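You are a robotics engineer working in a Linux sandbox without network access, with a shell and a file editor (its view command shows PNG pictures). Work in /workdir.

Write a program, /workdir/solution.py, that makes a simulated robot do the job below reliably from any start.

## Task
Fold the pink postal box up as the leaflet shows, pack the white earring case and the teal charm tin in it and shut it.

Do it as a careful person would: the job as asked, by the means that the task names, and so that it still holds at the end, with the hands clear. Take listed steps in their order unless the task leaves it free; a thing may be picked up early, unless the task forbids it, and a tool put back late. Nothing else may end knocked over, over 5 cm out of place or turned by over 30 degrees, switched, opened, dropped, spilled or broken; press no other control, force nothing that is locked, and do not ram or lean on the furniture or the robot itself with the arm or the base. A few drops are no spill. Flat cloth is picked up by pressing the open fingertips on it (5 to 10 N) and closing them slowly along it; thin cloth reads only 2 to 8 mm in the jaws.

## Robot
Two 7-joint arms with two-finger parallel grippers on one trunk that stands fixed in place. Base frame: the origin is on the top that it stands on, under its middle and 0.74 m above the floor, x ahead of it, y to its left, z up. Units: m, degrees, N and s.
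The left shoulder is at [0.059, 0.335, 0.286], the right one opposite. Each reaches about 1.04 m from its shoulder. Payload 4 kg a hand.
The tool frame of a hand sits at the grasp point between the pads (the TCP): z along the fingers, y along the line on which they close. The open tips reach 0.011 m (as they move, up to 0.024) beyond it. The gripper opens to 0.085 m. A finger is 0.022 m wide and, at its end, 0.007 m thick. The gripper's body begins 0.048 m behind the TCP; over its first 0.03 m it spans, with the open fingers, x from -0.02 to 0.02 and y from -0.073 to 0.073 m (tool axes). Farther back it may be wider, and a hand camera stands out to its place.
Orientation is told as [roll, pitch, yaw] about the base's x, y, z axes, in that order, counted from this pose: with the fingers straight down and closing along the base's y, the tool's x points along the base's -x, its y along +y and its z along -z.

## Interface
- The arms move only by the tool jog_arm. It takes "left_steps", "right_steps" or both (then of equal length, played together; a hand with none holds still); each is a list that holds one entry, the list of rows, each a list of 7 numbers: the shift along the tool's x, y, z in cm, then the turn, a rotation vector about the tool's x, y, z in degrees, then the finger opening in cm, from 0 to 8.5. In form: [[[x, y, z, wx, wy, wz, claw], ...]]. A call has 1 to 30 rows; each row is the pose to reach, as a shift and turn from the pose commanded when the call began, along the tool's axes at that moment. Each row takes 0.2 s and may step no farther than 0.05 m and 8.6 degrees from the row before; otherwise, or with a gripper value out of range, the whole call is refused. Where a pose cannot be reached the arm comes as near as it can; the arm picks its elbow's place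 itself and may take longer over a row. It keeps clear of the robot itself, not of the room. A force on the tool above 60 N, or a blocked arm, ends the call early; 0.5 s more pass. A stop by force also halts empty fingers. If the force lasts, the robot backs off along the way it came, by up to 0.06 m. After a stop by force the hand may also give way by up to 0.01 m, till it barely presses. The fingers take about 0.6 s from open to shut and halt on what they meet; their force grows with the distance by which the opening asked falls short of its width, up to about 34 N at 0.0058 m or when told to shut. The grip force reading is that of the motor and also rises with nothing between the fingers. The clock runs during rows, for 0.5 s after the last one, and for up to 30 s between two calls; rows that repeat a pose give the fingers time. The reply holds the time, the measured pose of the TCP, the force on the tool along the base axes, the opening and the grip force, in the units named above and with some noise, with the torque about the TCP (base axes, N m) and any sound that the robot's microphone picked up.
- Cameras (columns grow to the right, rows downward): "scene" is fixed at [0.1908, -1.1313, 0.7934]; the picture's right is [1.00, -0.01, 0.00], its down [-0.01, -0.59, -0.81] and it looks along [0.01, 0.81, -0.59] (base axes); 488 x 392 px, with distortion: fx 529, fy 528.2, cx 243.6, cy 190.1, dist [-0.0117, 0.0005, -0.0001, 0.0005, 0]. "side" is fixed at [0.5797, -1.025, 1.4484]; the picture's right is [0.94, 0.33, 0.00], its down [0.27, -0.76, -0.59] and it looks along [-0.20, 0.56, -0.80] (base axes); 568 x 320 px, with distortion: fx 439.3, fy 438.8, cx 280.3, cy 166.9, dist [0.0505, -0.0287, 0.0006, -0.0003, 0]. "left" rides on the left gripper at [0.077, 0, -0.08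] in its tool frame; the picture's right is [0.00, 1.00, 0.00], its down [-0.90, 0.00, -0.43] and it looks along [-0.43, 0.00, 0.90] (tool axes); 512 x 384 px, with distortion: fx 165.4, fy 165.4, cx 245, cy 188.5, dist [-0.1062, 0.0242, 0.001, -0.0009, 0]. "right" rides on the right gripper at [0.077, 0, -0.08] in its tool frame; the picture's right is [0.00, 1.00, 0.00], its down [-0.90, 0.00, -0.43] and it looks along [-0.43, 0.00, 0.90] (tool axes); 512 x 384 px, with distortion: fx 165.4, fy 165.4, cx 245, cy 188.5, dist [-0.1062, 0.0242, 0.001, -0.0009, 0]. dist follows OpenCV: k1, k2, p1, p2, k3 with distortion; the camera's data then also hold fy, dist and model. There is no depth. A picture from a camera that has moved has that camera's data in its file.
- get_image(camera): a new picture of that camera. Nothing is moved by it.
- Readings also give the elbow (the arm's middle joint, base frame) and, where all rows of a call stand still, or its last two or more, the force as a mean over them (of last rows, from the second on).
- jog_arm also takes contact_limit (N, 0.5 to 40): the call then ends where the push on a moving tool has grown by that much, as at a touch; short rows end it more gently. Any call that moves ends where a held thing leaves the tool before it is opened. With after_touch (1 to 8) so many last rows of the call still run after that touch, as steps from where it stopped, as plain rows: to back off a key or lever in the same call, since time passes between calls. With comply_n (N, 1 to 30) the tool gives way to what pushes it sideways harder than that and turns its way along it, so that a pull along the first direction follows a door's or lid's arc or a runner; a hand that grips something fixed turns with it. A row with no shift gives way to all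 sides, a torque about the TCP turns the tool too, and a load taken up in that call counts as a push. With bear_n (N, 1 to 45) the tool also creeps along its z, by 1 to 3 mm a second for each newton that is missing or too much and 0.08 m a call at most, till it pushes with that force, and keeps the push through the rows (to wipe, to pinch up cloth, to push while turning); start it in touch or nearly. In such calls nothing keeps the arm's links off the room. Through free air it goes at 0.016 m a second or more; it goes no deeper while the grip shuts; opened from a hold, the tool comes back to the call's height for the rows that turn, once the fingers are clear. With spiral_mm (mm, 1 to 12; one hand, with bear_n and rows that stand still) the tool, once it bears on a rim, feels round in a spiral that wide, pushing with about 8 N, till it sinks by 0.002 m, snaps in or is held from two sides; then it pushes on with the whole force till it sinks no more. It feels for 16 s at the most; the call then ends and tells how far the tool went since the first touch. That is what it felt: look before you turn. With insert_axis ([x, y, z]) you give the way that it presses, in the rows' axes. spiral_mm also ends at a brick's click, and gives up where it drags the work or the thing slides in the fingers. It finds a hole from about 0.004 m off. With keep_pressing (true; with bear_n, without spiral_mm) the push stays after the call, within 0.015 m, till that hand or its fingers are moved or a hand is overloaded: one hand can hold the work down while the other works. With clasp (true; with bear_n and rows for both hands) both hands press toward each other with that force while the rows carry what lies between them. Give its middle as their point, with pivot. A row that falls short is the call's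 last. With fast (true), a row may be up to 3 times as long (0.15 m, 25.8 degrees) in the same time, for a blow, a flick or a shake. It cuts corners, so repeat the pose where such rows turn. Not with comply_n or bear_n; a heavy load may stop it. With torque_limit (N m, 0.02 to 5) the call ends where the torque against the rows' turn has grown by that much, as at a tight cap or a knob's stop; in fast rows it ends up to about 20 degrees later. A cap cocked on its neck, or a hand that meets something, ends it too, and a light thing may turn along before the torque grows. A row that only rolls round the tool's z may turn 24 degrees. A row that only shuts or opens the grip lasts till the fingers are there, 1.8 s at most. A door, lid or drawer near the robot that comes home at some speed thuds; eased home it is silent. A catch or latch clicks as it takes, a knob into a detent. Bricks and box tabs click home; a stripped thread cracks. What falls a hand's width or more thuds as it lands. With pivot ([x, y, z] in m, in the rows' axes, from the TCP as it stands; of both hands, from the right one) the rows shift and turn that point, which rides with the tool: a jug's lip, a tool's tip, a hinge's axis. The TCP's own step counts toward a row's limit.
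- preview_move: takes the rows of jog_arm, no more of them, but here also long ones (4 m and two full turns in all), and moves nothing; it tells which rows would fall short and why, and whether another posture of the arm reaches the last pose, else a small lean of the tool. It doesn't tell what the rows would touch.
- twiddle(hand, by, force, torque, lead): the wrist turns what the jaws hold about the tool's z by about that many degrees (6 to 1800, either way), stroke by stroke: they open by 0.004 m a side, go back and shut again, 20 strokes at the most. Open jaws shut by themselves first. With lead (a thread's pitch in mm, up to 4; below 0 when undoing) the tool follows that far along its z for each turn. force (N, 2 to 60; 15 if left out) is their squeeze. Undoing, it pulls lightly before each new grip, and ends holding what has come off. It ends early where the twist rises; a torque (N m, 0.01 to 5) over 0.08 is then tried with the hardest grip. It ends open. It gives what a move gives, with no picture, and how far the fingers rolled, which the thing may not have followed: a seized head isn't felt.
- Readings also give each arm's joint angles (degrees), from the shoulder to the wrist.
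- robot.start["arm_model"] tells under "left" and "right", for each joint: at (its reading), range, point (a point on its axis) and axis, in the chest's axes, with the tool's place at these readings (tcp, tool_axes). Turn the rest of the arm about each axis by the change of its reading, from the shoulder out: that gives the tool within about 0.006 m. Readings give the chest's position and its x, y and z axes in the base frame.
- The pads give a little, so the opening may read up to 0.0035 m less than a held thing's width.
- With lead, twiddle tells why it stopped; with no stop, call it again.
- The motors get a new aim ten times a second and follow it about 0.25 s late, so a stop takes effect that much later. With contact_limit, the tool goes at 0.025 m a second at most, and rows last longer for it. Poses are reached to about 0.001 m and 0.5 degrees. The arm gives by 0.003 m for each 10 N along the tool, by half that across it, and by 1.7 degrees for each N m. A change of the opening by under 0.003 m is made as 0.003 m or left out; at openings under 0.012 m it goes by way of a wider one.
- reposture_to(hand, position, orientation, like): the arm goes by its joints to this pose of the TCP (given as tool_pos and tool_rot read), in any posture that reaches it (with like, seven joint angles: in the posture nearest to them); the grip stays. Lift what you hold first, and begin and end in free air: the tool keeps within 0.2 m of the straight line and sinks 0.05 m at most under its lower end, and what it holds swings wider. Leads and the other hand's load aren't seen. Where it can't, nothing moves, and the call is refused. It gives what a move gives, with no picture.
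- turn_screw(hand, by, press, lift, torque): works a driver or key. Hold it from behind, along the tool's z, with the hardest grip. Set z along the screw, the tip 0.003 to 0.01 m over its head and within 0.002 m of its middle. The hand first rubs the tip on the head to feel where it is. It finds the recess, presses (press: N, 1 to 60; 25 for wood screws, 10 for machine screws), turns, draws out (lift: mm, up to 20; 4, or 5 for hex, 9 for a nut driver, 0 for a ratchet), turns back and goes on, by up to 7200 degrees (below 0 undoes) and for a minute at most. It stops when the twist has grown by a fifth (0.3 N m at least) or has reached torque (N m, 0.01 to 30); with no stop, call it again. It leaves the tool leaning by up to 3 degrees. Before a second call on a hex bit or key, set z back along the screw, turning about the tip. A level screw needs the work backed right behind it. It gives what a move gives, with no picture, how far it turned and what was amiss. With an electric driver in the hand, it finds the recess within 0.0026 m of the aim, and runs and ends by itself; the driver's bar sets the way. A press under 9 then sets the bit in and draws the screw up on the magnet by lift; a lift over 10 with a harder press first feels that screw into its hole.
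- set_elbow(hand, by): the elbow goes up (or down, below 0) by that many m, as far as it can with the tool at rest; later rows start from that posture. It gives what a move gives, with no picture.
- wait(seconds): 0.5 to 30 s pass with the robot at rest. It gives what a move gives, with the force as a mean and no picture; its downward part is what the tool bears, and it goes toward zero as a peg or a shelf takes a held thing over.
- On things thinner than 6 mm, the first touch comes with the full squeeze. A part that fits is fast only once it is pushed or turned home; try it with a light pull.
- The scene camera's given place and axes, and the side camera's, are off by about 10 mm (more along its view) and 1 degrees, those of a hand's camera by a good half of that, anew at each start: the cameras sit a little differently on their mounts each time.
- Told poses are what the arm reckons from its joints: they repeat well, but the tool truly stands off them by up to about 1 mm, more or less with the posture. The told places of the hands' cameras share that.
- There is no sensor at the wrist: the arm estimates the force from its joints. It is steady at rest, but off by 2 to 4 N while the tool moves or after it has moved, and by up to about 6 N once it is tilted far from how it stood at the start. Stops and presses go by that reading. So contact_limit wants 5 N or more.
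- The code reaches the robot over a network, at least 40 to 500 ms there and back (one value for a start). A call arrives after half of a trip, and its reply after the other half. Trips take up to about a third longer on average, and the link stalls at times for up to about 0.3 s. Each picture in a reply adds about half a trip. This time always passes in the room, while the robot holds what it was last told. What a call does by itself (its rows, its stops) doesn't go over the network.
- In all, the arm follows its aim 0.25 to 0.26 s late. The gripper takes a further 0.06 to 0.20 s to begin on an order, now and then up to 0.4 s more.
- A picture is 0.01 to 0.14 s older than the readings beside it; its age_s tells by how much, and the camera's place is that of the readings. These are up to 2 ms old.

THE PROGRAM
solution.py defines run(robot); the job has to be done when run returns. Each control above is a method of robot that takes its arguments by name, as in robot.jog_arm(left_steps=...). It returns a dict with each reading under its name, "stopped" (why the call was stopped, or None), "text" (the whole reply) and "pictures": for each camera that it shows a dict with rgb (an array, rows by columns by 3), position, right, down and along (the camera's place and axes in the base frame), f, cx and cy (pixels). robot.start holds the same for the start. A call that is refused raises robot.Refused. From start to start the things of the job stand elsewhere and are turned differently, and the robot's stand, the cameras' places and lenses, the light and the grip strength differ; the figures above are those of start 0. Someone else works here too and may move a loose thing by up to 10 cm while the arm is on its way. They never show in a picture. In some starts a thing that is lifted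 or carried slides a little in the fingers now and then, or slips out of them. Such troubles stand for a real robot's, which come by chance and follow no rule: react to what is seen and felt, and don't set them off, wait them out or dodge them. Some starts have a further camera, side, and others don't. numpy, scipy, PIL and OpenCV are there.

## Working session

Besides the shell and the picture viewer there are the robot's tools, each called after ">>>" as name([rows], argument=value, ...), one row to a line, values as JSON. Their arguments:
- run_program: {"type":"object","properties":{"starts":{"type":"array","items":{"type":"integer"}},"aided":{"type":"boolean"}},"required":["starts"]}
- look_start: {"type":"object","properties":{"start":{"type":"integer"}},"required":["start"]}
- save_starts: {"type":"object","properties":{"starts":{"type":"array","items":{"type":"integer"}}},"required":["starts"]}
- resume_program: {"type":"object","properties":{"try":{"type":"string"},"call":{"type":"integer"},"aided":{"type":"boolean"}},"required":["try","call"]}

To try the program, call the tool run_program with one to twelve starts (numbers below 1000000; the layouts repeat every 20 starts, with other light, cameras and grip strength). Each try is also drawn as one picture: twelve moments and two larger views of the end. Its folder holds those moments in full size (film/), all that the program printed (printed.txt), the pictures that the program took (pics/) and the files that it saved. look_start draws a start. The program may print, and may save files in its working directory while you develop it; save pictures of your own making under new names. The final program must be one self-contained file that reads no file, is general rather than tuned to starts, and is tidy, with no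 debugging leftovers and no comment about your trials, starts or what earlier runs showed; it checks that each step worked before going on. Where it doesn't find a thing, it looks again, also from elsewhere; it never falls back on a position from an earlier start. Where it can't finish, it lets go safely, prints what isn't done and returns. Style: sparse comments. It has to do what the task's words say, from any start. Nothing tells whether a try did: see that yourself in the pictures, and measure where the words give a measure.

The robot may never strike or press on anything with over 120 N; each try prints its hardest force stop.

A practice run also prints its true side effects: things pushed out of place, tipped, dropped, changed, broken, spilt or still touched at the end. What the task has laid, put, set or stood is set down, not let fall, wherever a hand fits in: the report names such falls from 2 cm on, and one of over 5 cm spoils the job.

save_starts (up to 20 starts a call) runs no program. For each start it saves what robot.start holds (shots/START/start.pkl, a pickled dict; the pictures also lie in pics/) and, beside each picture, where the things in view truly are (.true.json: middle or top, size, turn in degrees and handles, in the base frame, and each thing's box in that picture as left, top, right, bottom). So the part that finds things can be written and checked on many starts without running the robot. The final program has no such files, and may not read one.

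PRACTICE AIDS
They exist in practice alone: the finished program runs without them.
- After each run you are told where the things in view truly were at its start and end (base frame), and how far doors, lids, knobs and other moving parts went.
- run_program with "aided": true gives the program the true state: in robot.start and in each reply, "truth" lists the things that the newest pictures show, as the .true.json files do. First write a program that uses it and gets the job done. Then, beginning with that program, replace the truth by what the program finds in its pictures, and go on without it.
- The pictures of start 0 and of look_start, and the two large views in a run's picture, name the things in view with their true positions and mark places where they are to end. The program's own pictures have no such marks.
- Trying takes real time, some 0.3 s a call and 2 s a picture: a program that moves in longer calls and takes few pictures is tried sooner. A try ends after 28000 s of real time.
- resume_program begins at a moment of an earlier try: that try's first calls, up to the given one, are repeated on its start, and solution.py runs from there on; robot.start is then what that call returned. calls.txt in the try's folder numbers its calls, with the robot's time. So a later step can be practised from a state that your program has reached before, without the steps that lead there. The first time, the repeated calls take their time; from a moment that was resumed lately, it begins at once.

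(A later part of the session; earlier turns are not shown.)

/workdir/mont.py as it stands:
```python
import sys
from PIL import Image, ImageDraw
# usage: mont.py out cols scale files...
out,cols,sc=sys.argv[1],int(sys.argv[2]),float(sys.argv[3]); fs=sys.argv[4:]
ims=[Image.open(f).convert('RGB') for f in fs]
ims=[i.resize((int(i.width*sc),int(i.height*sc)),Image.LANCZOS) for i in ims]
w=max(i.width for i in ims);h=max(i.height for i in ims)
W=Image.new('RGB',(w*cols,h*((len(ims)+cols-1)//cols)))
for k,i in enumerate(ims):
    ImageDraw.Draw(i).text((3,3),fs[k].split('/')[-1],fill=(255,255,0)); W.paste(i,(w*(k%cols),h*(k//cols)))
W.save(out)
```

```bash
cd /workdir && cat runs/$(ls runs | tail -1)/log.txt; python3 mont.py v/m.png 2 1 $(ls runs/$(ls runs | tail -1)/pics/*left.png | tail -2)
```

```text
#5 grip 9.6 t=274 202,1,2,-90  fw=90 iw=99 lbe=87 lfe=90 llw=82 ls=89 rbe=88 rfe=90 rs=89 wt=82 F0,-1,0 F-1,0,-1
#6 slid 9.6 t=275 261,0,2,-90   F0,-1,0 F-1,0,-0
#13 15 t=288 260,0,2,-91  bw=7 iw=98 l=10 lf=79 rlw=82 F-3,2,24 F6,0,1
#14 35 t=290 260,-1,2,-91  bw=13 l=20 lf=75 F-3,2,24 F3,1,1
#15 55 t=291 259,-1,3,-92 1 fw=90 lfe=91 l=40 lf=72 rfe=91 F-3,2,22 F1,1,-0
#16 75 t=293 259,-1,2,-92  bw=-1 l=12 F-3,2,24 F0,0,0
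#17 95 t=294 259,-1,2,-92   F-3,2,24 F0,-0,1
#18 115 t=296 259,-2,2,-92   F-3,2,24 F-1,1,-0
#20 rel t=303 259,-2,2,-92  lf=69 F-3,2,24 F-1,1,-0
#22 up t=305 260,-1,2,-92  fw=90 lfe=90 rfe=90 F-0,-1,1 F-1,-0,0
   #24 jog_arm 2.1s ['right hand out of reach, approached as far as the arm can: row 7 (row 7: joint 6 at its end (1 is at the shoulder); short by 0.008 m and 7.0 degrees)']
   #25 jog_arm 0.8s ['right hand out of reach, approached as far as the arm can: row 1 (row 1: joint 6 at its end (1 is at the shoulder); short by 0.006 m and 5.0 degrees)']
   #26 jog_arm 0.7s ['right hand out of reach, approached as far as the arm can: row 1 (row 1: joint 6 at its end (1 is at the shoulder); short by 0.007 m and 4.0 degrees)']
   #27 jog_arm 0.8s ['right hand out of reach, approached as far as the arm can: row 1 (row 1: joint 6 at its end (1 is at the shoulder); short by 0.006 m and 3.0 degrees)']
   #29 jog_arm 0.7s ['right hand out of reach, approached as far as the arm can: row 1 (row 1: joint 6 at its end (1 is at the shoulder); short by 0.004 m and 5.0 degrees)']
FAILED a hand could not get to its place
```

```bash
cd /workdir && ls v/ | head -40
```

```text
all_scene.png
all_side.png
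blank.png
leaf1.png
m.png
top.png
```

```bash
cd /workdir && ls && cat dev/a_rig.py
```

```text
dev
kin.py
mk.sh
mock.py
mont.py
ortho.py
pics
runs
shots
solution.py
start0
tools_truth.py
topdown.py
v
"""Folds the postal box, packs the case and the tin, and shuts it. Lengths in mm, angles in degrees."""
import re
from collections import namedtuple

import cv2
import numpy as np
from scipy.spatial.transform import Rotation

X, Y, Z = np.eye(3)
DOWN = np.diag([-1.0, 1.0, -1.0])
HANDS = ("left", "right")
OTHER = {"left": "right", "right": "left"}
SIDE = {"left": 1, "right": -1}
UPPER_ARM, FOREARM, WRIST_TO_TCP = 421.0, 314.0, 310.0

Pose = namedtuple("Pose", "p R w")


class Failed(Exception):
    pass


def sin(a):
    return np.sin(np.radians(a))


def cos(a):
    return np.cos(np.radians(a))


def heading(v):
    return np.degrees(np.arctan2(v[1], v[0]))


def wrap(a, period=360.0):
    return (a + period / 2) % period - period / 2


def norm(v):
    return float(np.linalg.norm(v))


def unit(v):
    return np.asarray(v, float) / max(norm(v), 1e-9)


def rot(axis, angle):
    return Rotation.from_rotvec(unit(axis) * np.radians(angle)).as_matrix()


def turn_between(A, B):
    return Rotation.from_matrix(A.T @ B).as_rotvec(degrees=True)


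def angle_about(axis, a, b):
    return heading([a @ b, np.cross(a, b) @ axis])


def tip_reach(w):
    return np.sqrt(57.5 ** 2 - (w / 2 - 5.6) ** 2) - 33.0


def tip_of(pose):
    return pose.p + pose.R[:, 2] * tip_reach(pose.w)


def shifted(pose, by):
    return pose._replace(p=pose.p + by)


class Place(namedtuple("Place", "x y yaw")):
    """A frame that lies on the table."""

    @property
    def R(self):
        return rot(Z, self.yaw)

    @property
    def origin(self):
        return np.array([self.x, self.y, 0.0])

    def world(self, points):
        return np.asarray(points, float) @ self.R.T + self.origin

    def local(self, points):
        return (np.asarray(points, float) - self.origin) @ self.R

    def hand(self, tip, camera, lean=(0, 0), w=0.0, finger=None):
        """Pose with the fingertips at `tip`, or the pad's edge of the finger that lies toward `finger`."""
        R = rot([-lean[1], lean[0], 0], np.hypot(*lean)) @ rot(Z, camera - 180) @ DOWN
        p = np.asarray(tip, float) - R[:, 2] * tip_reach(w)
        if finger is not None:
            p = p - R[:, 1] * np.sign(R[:, 1] @ finger) * w / 2
        return Pose(self.world(p), self.R @ R, w)


BASE = Place(0.0, 0.0, 0.0)


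class Arms:
    def __init__(self, robot):
        self.robot = robot
        self.state = robot.start
        chest = np.array(self.state["chest position"])
        self.shoulder = {h: 1000 * (chest + [0.06, 0.33 * SIDE[h], 0]) for h in HANDS}
        self.aim = {h: self.pose(h) for h in HANDS}

    def pose(self, h):
        R = Rotation.from_euler("xyz", self.state[h + "_tool_rot"], degrees=True).as_matrix() @ DOWN
        return Pose(1000 * np.array(self.state[h + "_tool_pos"]), R, self.opening(h))

    def opening(self, h):
        return float(np.clip(1000 * self.state[h + "_gripper_width"], 0, 85))

    def force(self, h):
        return np.array(self.state[h + "_force"])

    def sync(self, h):
        self.aim[h] = self.pose(h)._replace(w=self.aim[h].w)

    def posture(self, h, pose):
        """Wrist distance, elbow, wrist bend and last joint of the elbow-up posture."""
        z = pose.R[:, 2]
        wrist = pose.p - WRIST_TO_TCP * z - self.shoulder[h]
        d, u = norm(wrist), unit(wrist)
        along = np.clip((UPPER_ARM ** 2 - FOREARM ** 2 + d * d) / (2 * d), -UPPER_ARM, UPPER_ARM)
        elbow = u * along + unit(Z - u * u[2]) * np.sqrt(UPPER_ARM ** 2 - along ** 2)
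        forearm = unit(wrist - elbow)
        bend = np.degrees(np.arccos(np.clip(forearm @ z, -1, 1)))
        roll = SIDE[h] * angle_about(z, unit(np.cross(z, forearm)), pose.R[:, 1])
        return d, elbow + self.shoulder[h], bend, roll

    def reaches(self, h, pose):
        d, _, bend, roll = self.posture(h, pose)
        return 252 < d < 715 and 8 < bend < 112 and abs(roll) < 160

    def move(self, ways, step=40.0, turn=8.0, carrying=False, **options):
        """Plays the hands' waypoints together; tells whether they were all followed."""
        ways = {h: way if isinstance(way, list) else [way] for h, way in ways.items()}
        rows = {h: [] for h in ways}
        last = {h: self.aim[h] for h in ways}
        for k in range(max(map(len, ways.values()))):
            goal = {h: way[min(k, len(way) - 1)] for h, way in ways.items()}
            spin = {h: turn_between(last[h].R, goal[h].R) for h in ways}
            n = 1 + int(max(max(norm(goal[h].p - last[h].p) / step, norm(spin[h]) / turn) for h in ways))
            for h in ways:
                for f in np.arange(1, n + 1) / n:
                    rows[h].append(Pose(last[h].p + f * (goal[h].p - last[h].p),
                                        last[h].R @ rot(spin[h], f * norm(spin[h])), goal[h].w))
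            last = goal
        done, total = 0, len(next(iter(rows.values())))
        while done < total:
            steps, last = {}, dict(self.aim)
            for h in rows:
                p, R, _ = self.aim[h]
                part = rows[h][done:done + 30]
                steps[h + "_steps"] = [[np.r_[R.T @ (r.p - p) / 10, turn_between(R, r.R), r.w / 10].tolist()
                                        for r in part]]
                last[h] = part[-1]
            self.state = self.robot.jog_arm(**steps, **options)
            self.aim = dict(last)
            stop = self.state["stopped"]
            short = [h for h in HANDS if stop or h + " hand out" in self.state["text"]]
            for h in short:
                self.sync(h)
            if stop and "left the tool" in stop and not carrying:
                # Card that gives way between the fingers reads as a lost grip.
                rows = {h: rows.get(h, [last[h]] * total) for h in HANDS}
                row = re.search(r"row (\d+)", stop)
                done += int(row[1]) - 1 if row else 0
            elif short:
                return False
            else:
                done += 30
        return True

    def swing(self, h, goal):
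        """Free-air waypoints to `goal` that roll the way round which the wrist allows."""
        start = self.aim[h]
        axis = np.cross(start.R[:, 2], goal.R[:, 2])
        tilt = heading([start.R[:, 2] @ goal.R[:, 2], norm(axis)])
        twist = angle_about(goal.R[:, 2], rot(axis, tilt) @ start.R[:, 0], goal.R[:, 0])

        def way(twist):
            n = 1 + int(max(np.hypot(tilt, twist) / 15, norm(goal.p - start.p) / 55))
            return [Pose(start.p + f * (goal.p - start.p), rot(axis, f * tilt) @ start.R @ rot(Z, f * twist), goal.w)
                    for f in np.arange(1, n + 1) / n]

        roll = self.state[h + "_joint angles"][6]
        for pose in way(twist):
            roll += wrap(self.posture(h, pose)[3] - roll)
        return way(twist - SIDE[h] * 360 * round(roll / 360))

    def fly(self, goals):
        """Moves through free air, keeping the elbows up."""
        for _ in range(6):
            for h in goals:
                self.sync(h)
            ways = {h: self.swing(h, goal) for h, goal in goals.items()
                    if norm(goal.p - self.aim[h].p) > 2 or norm(turn_between(goal.R, self.aim[h].R)) > 1
                    or goal.w != self.aim[h].w}
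            if not ways:
                return
            self.move({h: way[:10] for h, way in ways.items()}, step=60, turn=16, fast=True)
            for h in ways:
                if 1000 * self.state[h + "_elbow"][2] < self.posture(h, self.pose(h))[1][2] - 20:
                    self.state = self.robot.set_elbow(hand=h, by=0.3)
        raise Failed("a hand could not get to its place")

    def rise(self, hands, height, w=None):
        ways = {}
        for h in hands:
            pose = self.aim[h] if w is None else self.aim[h]._replace(w=w)
            ways[h] = shifted(pose, Z * max(0.0, height - tip_of(pose)[2]))
        self.move(ways, step=25)
        for h in hands:
            self.sync(h)

    def wait(self, seconds):
        self.state = self.robot.wait(seconds=seconds)

    def give(self, h):
        return self.pose(h).p - self.aim[h].p
```

```bash
cd /workdir && cat dev/c_job.py && cat dev/dbg.py && cat dev/e.py && cat mk.sh
```

```text
CARD = 3.0
HALF_WIDTH, HALF_DEPTH, WALL, EAR_HINGE = 81.5, 66.5, 51.1, 63.3
LID_HINGE, FLAP_HINGE, WING_HINGE, FLAP = 117.6, 240.6, 76.5, 41.5
CLEAR = 75.0


class Panel(namedtuple("Panel", "box hinge out length camera")):
    """A panel that is folded up by the pad of the finger on its outer side."""

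    def finger(self, angle, under, squeeze, lean, w, forward=0.0):
        """The pad reaches `under` past the free edge and is aimed `squeeze` toward the hinge."""
        along, outer = self.out * cos(angle) + Z * sin(angle), self.out * sin(angle) - Z * cos(angle)
        pad = self.out * sin(lean) + Z * cos(lean) if angle < 90 - lean else along
        tip = np.r_[self.hinge, CARD / 2] + along * (self.length - squeeze) + outer * CARD / 2 - pad * under
        tip[2] = max(tip[2], 8 * sin(lean) - 2.3)
        return self.box.hand(tip, self.camera, self.out[:2] * lean + forward * np.array([cos(self.camera), sin(self.camera)]), w, self.out)


class Job:
    def __init__(self, robot):
        self.arms = Arms(robot)
        self.box = None

    def outward(self, h):
        return SIDE[h] * np.sign(self.box.R[1, 0])

    def holder(self, h, x, y, camera, lean=12):
        k = self.outward(h)
        return self.box.hand([k * x, y, CARD + 1], camera, (k * lean, 0))

    def begin(self, holder, hold, worker, start, press):
        arms = self.arms
        goals = {holder: hold, worker: start}
        arms.fly({h: shifted(pose, Z * (CLEAR - tip_of(pose)[2])) for h, pose in goals.items()})
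        arms.fly({h: shifted(pose, Z * 8) for h, pose in goals.items()})
        arms.move({holder: shifted(hold, -Z * press / 3), worker: start}, step=4)

    def fold_up(self, h, panel, hold, top, forward, dwell=5):
        arms, at = self.arms, panel.finger
        self.begin(OTHER[h], hold, h, at(0, 2, -8, 6, 60), 25)
        arms.move({h: [at(a, 1 if a else 2, 9 - a / 25, 6, 60) for a in range(0, 51, 10)]}, step=5)
        self.note("lift")
        way = [at(42, 3, -6, 10, 60), at(18, 6, -6, 15, 45, forward / 2), at(15, 12, -4, 15, 40, forward / 2)]
        arms.move({h: way + [at(a, 12, 0, 14 + a / 16, 30, forward) for a in np.linspace(25, top, 13)]})
        arms.wait(dwell)
        self.note("held")
        arms.move({h: [at(a, 6, 0, 20, 40, forward) for a in (130, 115, 100, 85, 75)]})
        arms.rise(HANDS, CLEAR)
        self.note("done")

    def fold_side(self, h):
        k = self.outward(h)
        self.fold_up(h, Panel(self.box, (k * HALF_WIDTH, -25), k * X, WALL, -90), self.holder(OTHER[h], 25, 30, -90), 145, 7)

    def fold_wing(self, h):
        k = self.outward(h)
        self.fold_up(h, Panel(self.box, (k * WING_HINGE, 190), k * X, FLAP, 90), self.holder(OTHER[h], 35, 150, 90, 16), 147, 7)

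    def fold_flap(self):
        self.fold_up("right", Panel(self.box, (10, FLAP_HINGE), Y, FLAP, 0), self.holder("left", 30, 150, 180, 20), 136, 7, 1)

    def slide_box(self, h, goal):
        arms, box = self.arms, self.box

        def grip(place, z=24, w=0):
            return place.hand([0, -EAR_HINGE, z], 180, w=w)

        arms.fly({h: grip(box, CLEAR, 30)})
        arms.move({h: [grip(box, w=30)] + [grip(box)] * 3}, step=15)
        self.note("grip %.1f" % arms.opening(h))
        turn = (goal.yaw - box.yaw + 90) % 360 - 90
        arms.move({h: [grip(Place(*(box + f * np.array([goal.x - box.x, goal.y - box.y, turn])))) for f in np.linspace(0, 1, 2 + int(abs(turn) / 6.5))]}, step=12)
        self.note("slid %.1f" % arms.opening(h))
        arms.move({h: [grip(goal, w=30)] * 2})
        arms.rise([h], CLEAR)

    def fold_ear(self, h, end):
        arms, k = self.arms, self.outward(h)
        up, inward = np.array([k * cos(86), 0, sin(86)]), np.array([-k * sin(86), 0, cos(86)])
        corner = np.array([k * HALF_WIDTH, end * EAR_HINGE, CARD / 2])

        def at(angle, gap=0.0, radius=36.0, height=14.0):
            along, outer = end * Y * cos(angle) + inward * sin(angle), end * Y * sin(angle) - inward * cos(angle)
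            gap += CARD / 2 + 11 * abs(sin(angle)) + 13 * abs(cos(angle))
            return self.box.hand(corner + up * height + along * radius + outer * gap, 90 * end, (k * 4, end * 4))

        self.begin(OTHER[h], self.holder(OTHER[h], 25, -end * (45 if end < 0 else 25), 90 * end), h, at(0, 14), 18)
        arms.move({h: [at(a) for a in range(3, 154, 15)]})
        arms.wait(4)
        self.note("held")
        way = [at(a) for a in range(135, 44, -15)]
        if end < 0:
            way += [at(0, 15)] + [at(0, gap, -20, 30) for gap in (15, -5, -5, 8)]
        arms.move({h: way}, step=25)
        arms.rise(HANDS, CLEAR)
        self.note("ear")

    def fold_front(self):
        arms, h, x = self.arms, "right", -10
        at = Panel(self.box, (x, -119), -Y, 53, 180).finger
        self.begin("left", self.holder("left", 25, 42, -180, 14), h, at(0, 2, -8, 6, 60), 22)
        arms.move({h: [at(0, 2, 6, 6, 60)] + [at(a, 1, q, 6, 60) for a, q in ((10, 7), (20, 10), (35, 10), (50, 9), (65, 8))]}, step=5)
        self.note("lift")
        arms.move({h: [at(55, 3, -6, 6, 40), at(20, 6, -6, 6, 40), at(16, 9, -4, 6, 40), at(20, 9, 3, 6, 40), at(35, 9, 5, 6, 40), at(50, 9, 5, 6, 40), at(62, 9, 5, 6, 30)]}, step=10)
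        self.note("62")
        at = Panel(self.box, (x, -123.5), -Y, 50, 180).finger
        for a, s in ((75, 16), (90, 19), (105, 22), (120, 24)):
            arms.move({h: at(a, s, 0, 6, 25)}, step=5)
            self.note(str(a))
        arms.wait(2)
        wall = Panel(self.box, (x, -HALF_DEPTH), -Y, 59, 180).finger
        arms.move({h: [at(90, 22, 0, 15, 25), at(55, 22, 0, 35, 80), wall(0, 0, -10, 42, 80)]}, step=15)
        self.note("rel")
        for a in (0, 10, 25, 45):
            arms.move({h: wall(a + 4, 0, 5, 42, 80)}, step=5)
            self.note("w%d" % a)
        arms.move({h: [wall(35, 3, -6, 42, 80), wall(14, 6, -6, 42, 80), wall(12, 14, -2, 42, 80)]}, step=15)
        self.note("rel")
        arms.move({h: [wall(a, 15, 0, 42, 80) for a in range(18, 89, 10)]})
        self.note("up")

        def roll(phi, lean, r):
            a = max(20, phi - 100)
            tip = np.array([x, -67.5, 52.6]) + 6.8 * np.array([0, sin(a), cos(a)]) + r * np.array([0, sin(phi), cos(phi)]) + np.interp(phi, (30, 90), (6, 1.5)) * np.array([0, -cos(phi), sin(phi)])
            return self.box.hand(tip, 180, (0, -lean), (tip[1] + 68.5) / cos(lean), Y)

        for q in ((50, 43, 34), (75, 37, 34), (90, 34, 34), (105, 30, 35), (120, 24, 36), (135, 15, 38), (150, 7, 41), (165, 0, 44)):
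            arms.move({h: roll(*q)}, step=6)
            self.note("roll%d" % q[0])
            if norm(arms.force(h)) > 25:
                raise Failed("jam")
        arms.move({h: [self.box.hand([x, -63.3, 11], 180, w=0)] * 3})
        self.note("shut %.1f" % arms.opening(h))
        arms.move({h: self.box.hand([x, -63.3, 3], 180, w=0)}, step=3)
        self.note("down %.1f" % arms.opening(h))
        if arms.opening(h) > 12:
            raise Failed("jam")
        arms.move({h: [self.box.hand([x, -63.3, 11], 180, w=30)] * 3})
        self.note("open")
        arms.rise([h], 70)
        arms.move({h: [self.box.hand([x, -63.3, 62], 180, w=0)] * 3})
        arms.move({h: self.box.hand([x, -63.3, 48], 180, w=0)}, step=4)
        self.note("press")
        arms.rise(HANDS, CLEAR)
        self.note("front")

    def rim_holder(self):
        return self.box.hand([-30, -66, 55], 90, (-4, -25))

    def raise_back(self):
        arms, h = self.arms, "right"

        def at(angle, squeeze, under=1):
            panel = Panel(self.box, (angle / 5, HALF_DEPTH), Y, FLAP_HINGE - HALF_DEPTH + CARD / 2, 0)
            return panel.finger(angle, under, squeeze, 8 + angle / 5, 70, angle / 15)

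        self.begin("left", self.rim_holder(), h, at(0, -30), 28)
        arms.move({h: [at(0, 7, 2), at(5, 7), at(15, 7)]}, step=7)
        self.note("15")
        for a in range(35, 116, 20):
            arms.move({h: [at(a - 15, 7 + a / 50), at(a - 7, 7 + a / 50)]}, step=15)
            self.note("%d" % a)
        arms.wait(4)
        arms.move({h: [at(a, 7) for a in range(100, 35, -10)] + [at(38, -40)]})
        self.note("rel")
        arms.rise(["left"], CLEAR)
        arms.rise([h], 220)
        self.note("up")

    def pack(self, h, item, width, x, lean):
        arms = self.arms

        def grip(place, tip, camera, w=width - 8):
            return place.hand(tip, camera, (lean * cos(camera), lean * sin(camera)), width)._replace(w=w)

        arms.fly({h: grip(item, [0, 0, 95], -90, 78)})
        arms.move({h: [grip(item, [0, 0, 15], -90, 78)] + [grip(item, [0, 0, 15], -90)] * 3}, step=20)
        self.note("grip %.1f" % arms.opening(h))
        arms.rise([h], 95)
        arms.fly({h: grip(self.box, [x, 2, 95], 0)})
        arms.move({h: [grip(self.box, [x, 2, z], 0) for z in (20, 14, 9.5)]}, step=20)
        self.note("down %.1f" % arms.opening(h))
        arms.move({h: [grip(self.box, [x, 2, 10], 0, width + 8)] * 2})
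        self.note("open")
        arms.rise([h], 95)

    def shut(self):
        arms, h = self.arms, "right"

        def push(wall, lid, radius, gap=0.0):
            angle, lean = wall + lid, 40 - lid / 4
            gap += CARD / 2 + 11 * abs(sin(angle + lean))
            tip = [32, HALF_DEPTH + WALL * cos(wall) + radius * cos(angle) + gap * sin(angle),
                   CARD / 2 + WALL * sin(wall) + radius * sin(angle) - gap * cos(angle)]
            return self.box.hand(tip, 90, (lid / 8, lean))

        arms.rise([h], 200)
        arms.fly({h: push(38, 12, 190, 35), "left": shifted(self.rim_holder(), Z * 30)})
        arms.fly({h: push(38, 12, 40, 35), "left": shifted(self.rim_holder(), Z * 8)})
        arms.move({"left": shifted(self.rim_holder(), -Z * 9)}, step=4)
        self.note("start")
        arms.move({h: [push(w, 20, 30 + w / 4) for w in range(35, 66, 10)]}, step=15)
        self.note("65")
        arms.move({h: [push(w, 20, 30 + w / 4) for w in (78, 90)] + [push(90, 35, 56)]}, step=15)
        self.note("35")
        for a in (50, 58, 64, 70, 76, 83, 90):
            arms.move({h: push(90, a, 45 + a / 3)}, step=6)
            self.note("lid%d" % a)
            if a in (58,): arms.robot.get_image(camera="left")
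            if norm(arms.force(h)) > 22: raise Failed("jam")
        arms.move({h: push(90, 90, 75, -5)}, step=3)
        arms.wait(5)
        self.note("press")
        arms.rise(HANDS, 110)

import builtins, time
_LOG = open("log.txt", "w")
np.set_printoptions(precision=1, suppress=True, linewidth=200)
def log(*a): builtins.print(*a, file=_LOG, flush=True)
class Spy:
    def __init__(s, robot):
        s.r = robot; s.start = robot.start; s.Refused = robot.Refused; s.truth = {}; s.n = 0; s.t = 0; s.s = None
        if "left_tool_pos" not in s.start: s.start = robot.wait(seconds=0.5)
        s.take(s.start)
    def take(s, rep):
        if "left_tool_pos" in rep: s.s = rep; s.t = rep["t"]
        t = rep.get("truth")
        if t:
            for x in (t["things"] if isinstance(t, dict) else t): s.truth[x["name"].replace("pink postal box ", "")] = dict(x, t=s.t)
    def __getattr__(s, name):
        f = getattr(s.r, name)
        def g(**kw):
            t0 = s.t; rep = f(**kw); s.n += 1; s.take(rep)
            if name != "get_image":
                extra = [l for l in rep["text"].split("\n") if l and not l.startswith(("t:", "left_", "right_", "chest", "stops so far", "left joints allow", "right joints allow"))]
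                if name != "set_elbow" and (extra or rep["stopped"]): log("   #%d" % s.n, name, "%.1fs" % (s.t - t0), str(extra)[:200])
            return rep
        return g
    def place(s, mock=None, name="pink postal box"):
        if mock is not None and type(s.r).__name__ == "Mock": return mock
        b = s.truth[name]; return Place(1000 * b["centre"][0], 1000 * b["centre"][1], b["yaw"])
    last = {}
    def changed(s, n, v):
        if abs(s.last.get(n, 0) - v) < 0.9: return False
        s.last[n] = v; return True
    def show(s, tag="", joints=False):
        T = s.truth; out = ["#%d" % s.n, tag, "t=%.0f" % s.t]
        if "pink postal box" in T:
            b = T["pink postal box"]
            out += ["%d,%d,%d,%d" % (*np.round(np.array(b["centre"]) * 1000), b["yaw"]), b.get("tilt") or "", " ".join("%s=%.0f" % ("".join(w[0] for w in n.split()), x["now"]) for n, x in sorted(T.items()) if "now" in x and x["t"] >= s.t - 3 and s.changed(n, x["now"]))]
        out += ["F%.0f,%.0f,%.0f" % tuple(s.s[h + "_force"]) for h in HANDS]
        if joints: out += [np.round(s.s["left_joint angles"]), np.round(s.s["right_joint angles"])]
        log(*out)

def run(robot):
    S = Spy(robot); J = Job(S); A = J.arms; J.note = S.show; G = Place(200, 0, -90)
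    S.get_image(camera="left"); B = J.box = S.place(G); h = "right"
    def loc(): J.box = S.place(G)
    try:
        A.fly({"left": BASE.hand([350, 200, 100], 0)}); G = Place(260, 0, -90)
        J.slide_box(h, G); loc()
        A.fly({h: BASE.hand([350, -120, 100], 0)})
        J.raise_back(); loc()
        J.shut()
        A.wait(3); S.get_image(camera="left"); S.show("end")
        A.wait(20); S.show("end")
    except Failed as e: log("FAILED", e)
cat dev/a_rig.py dev/c_job.py dev/dbg.py dev/e.py > solution.py
```

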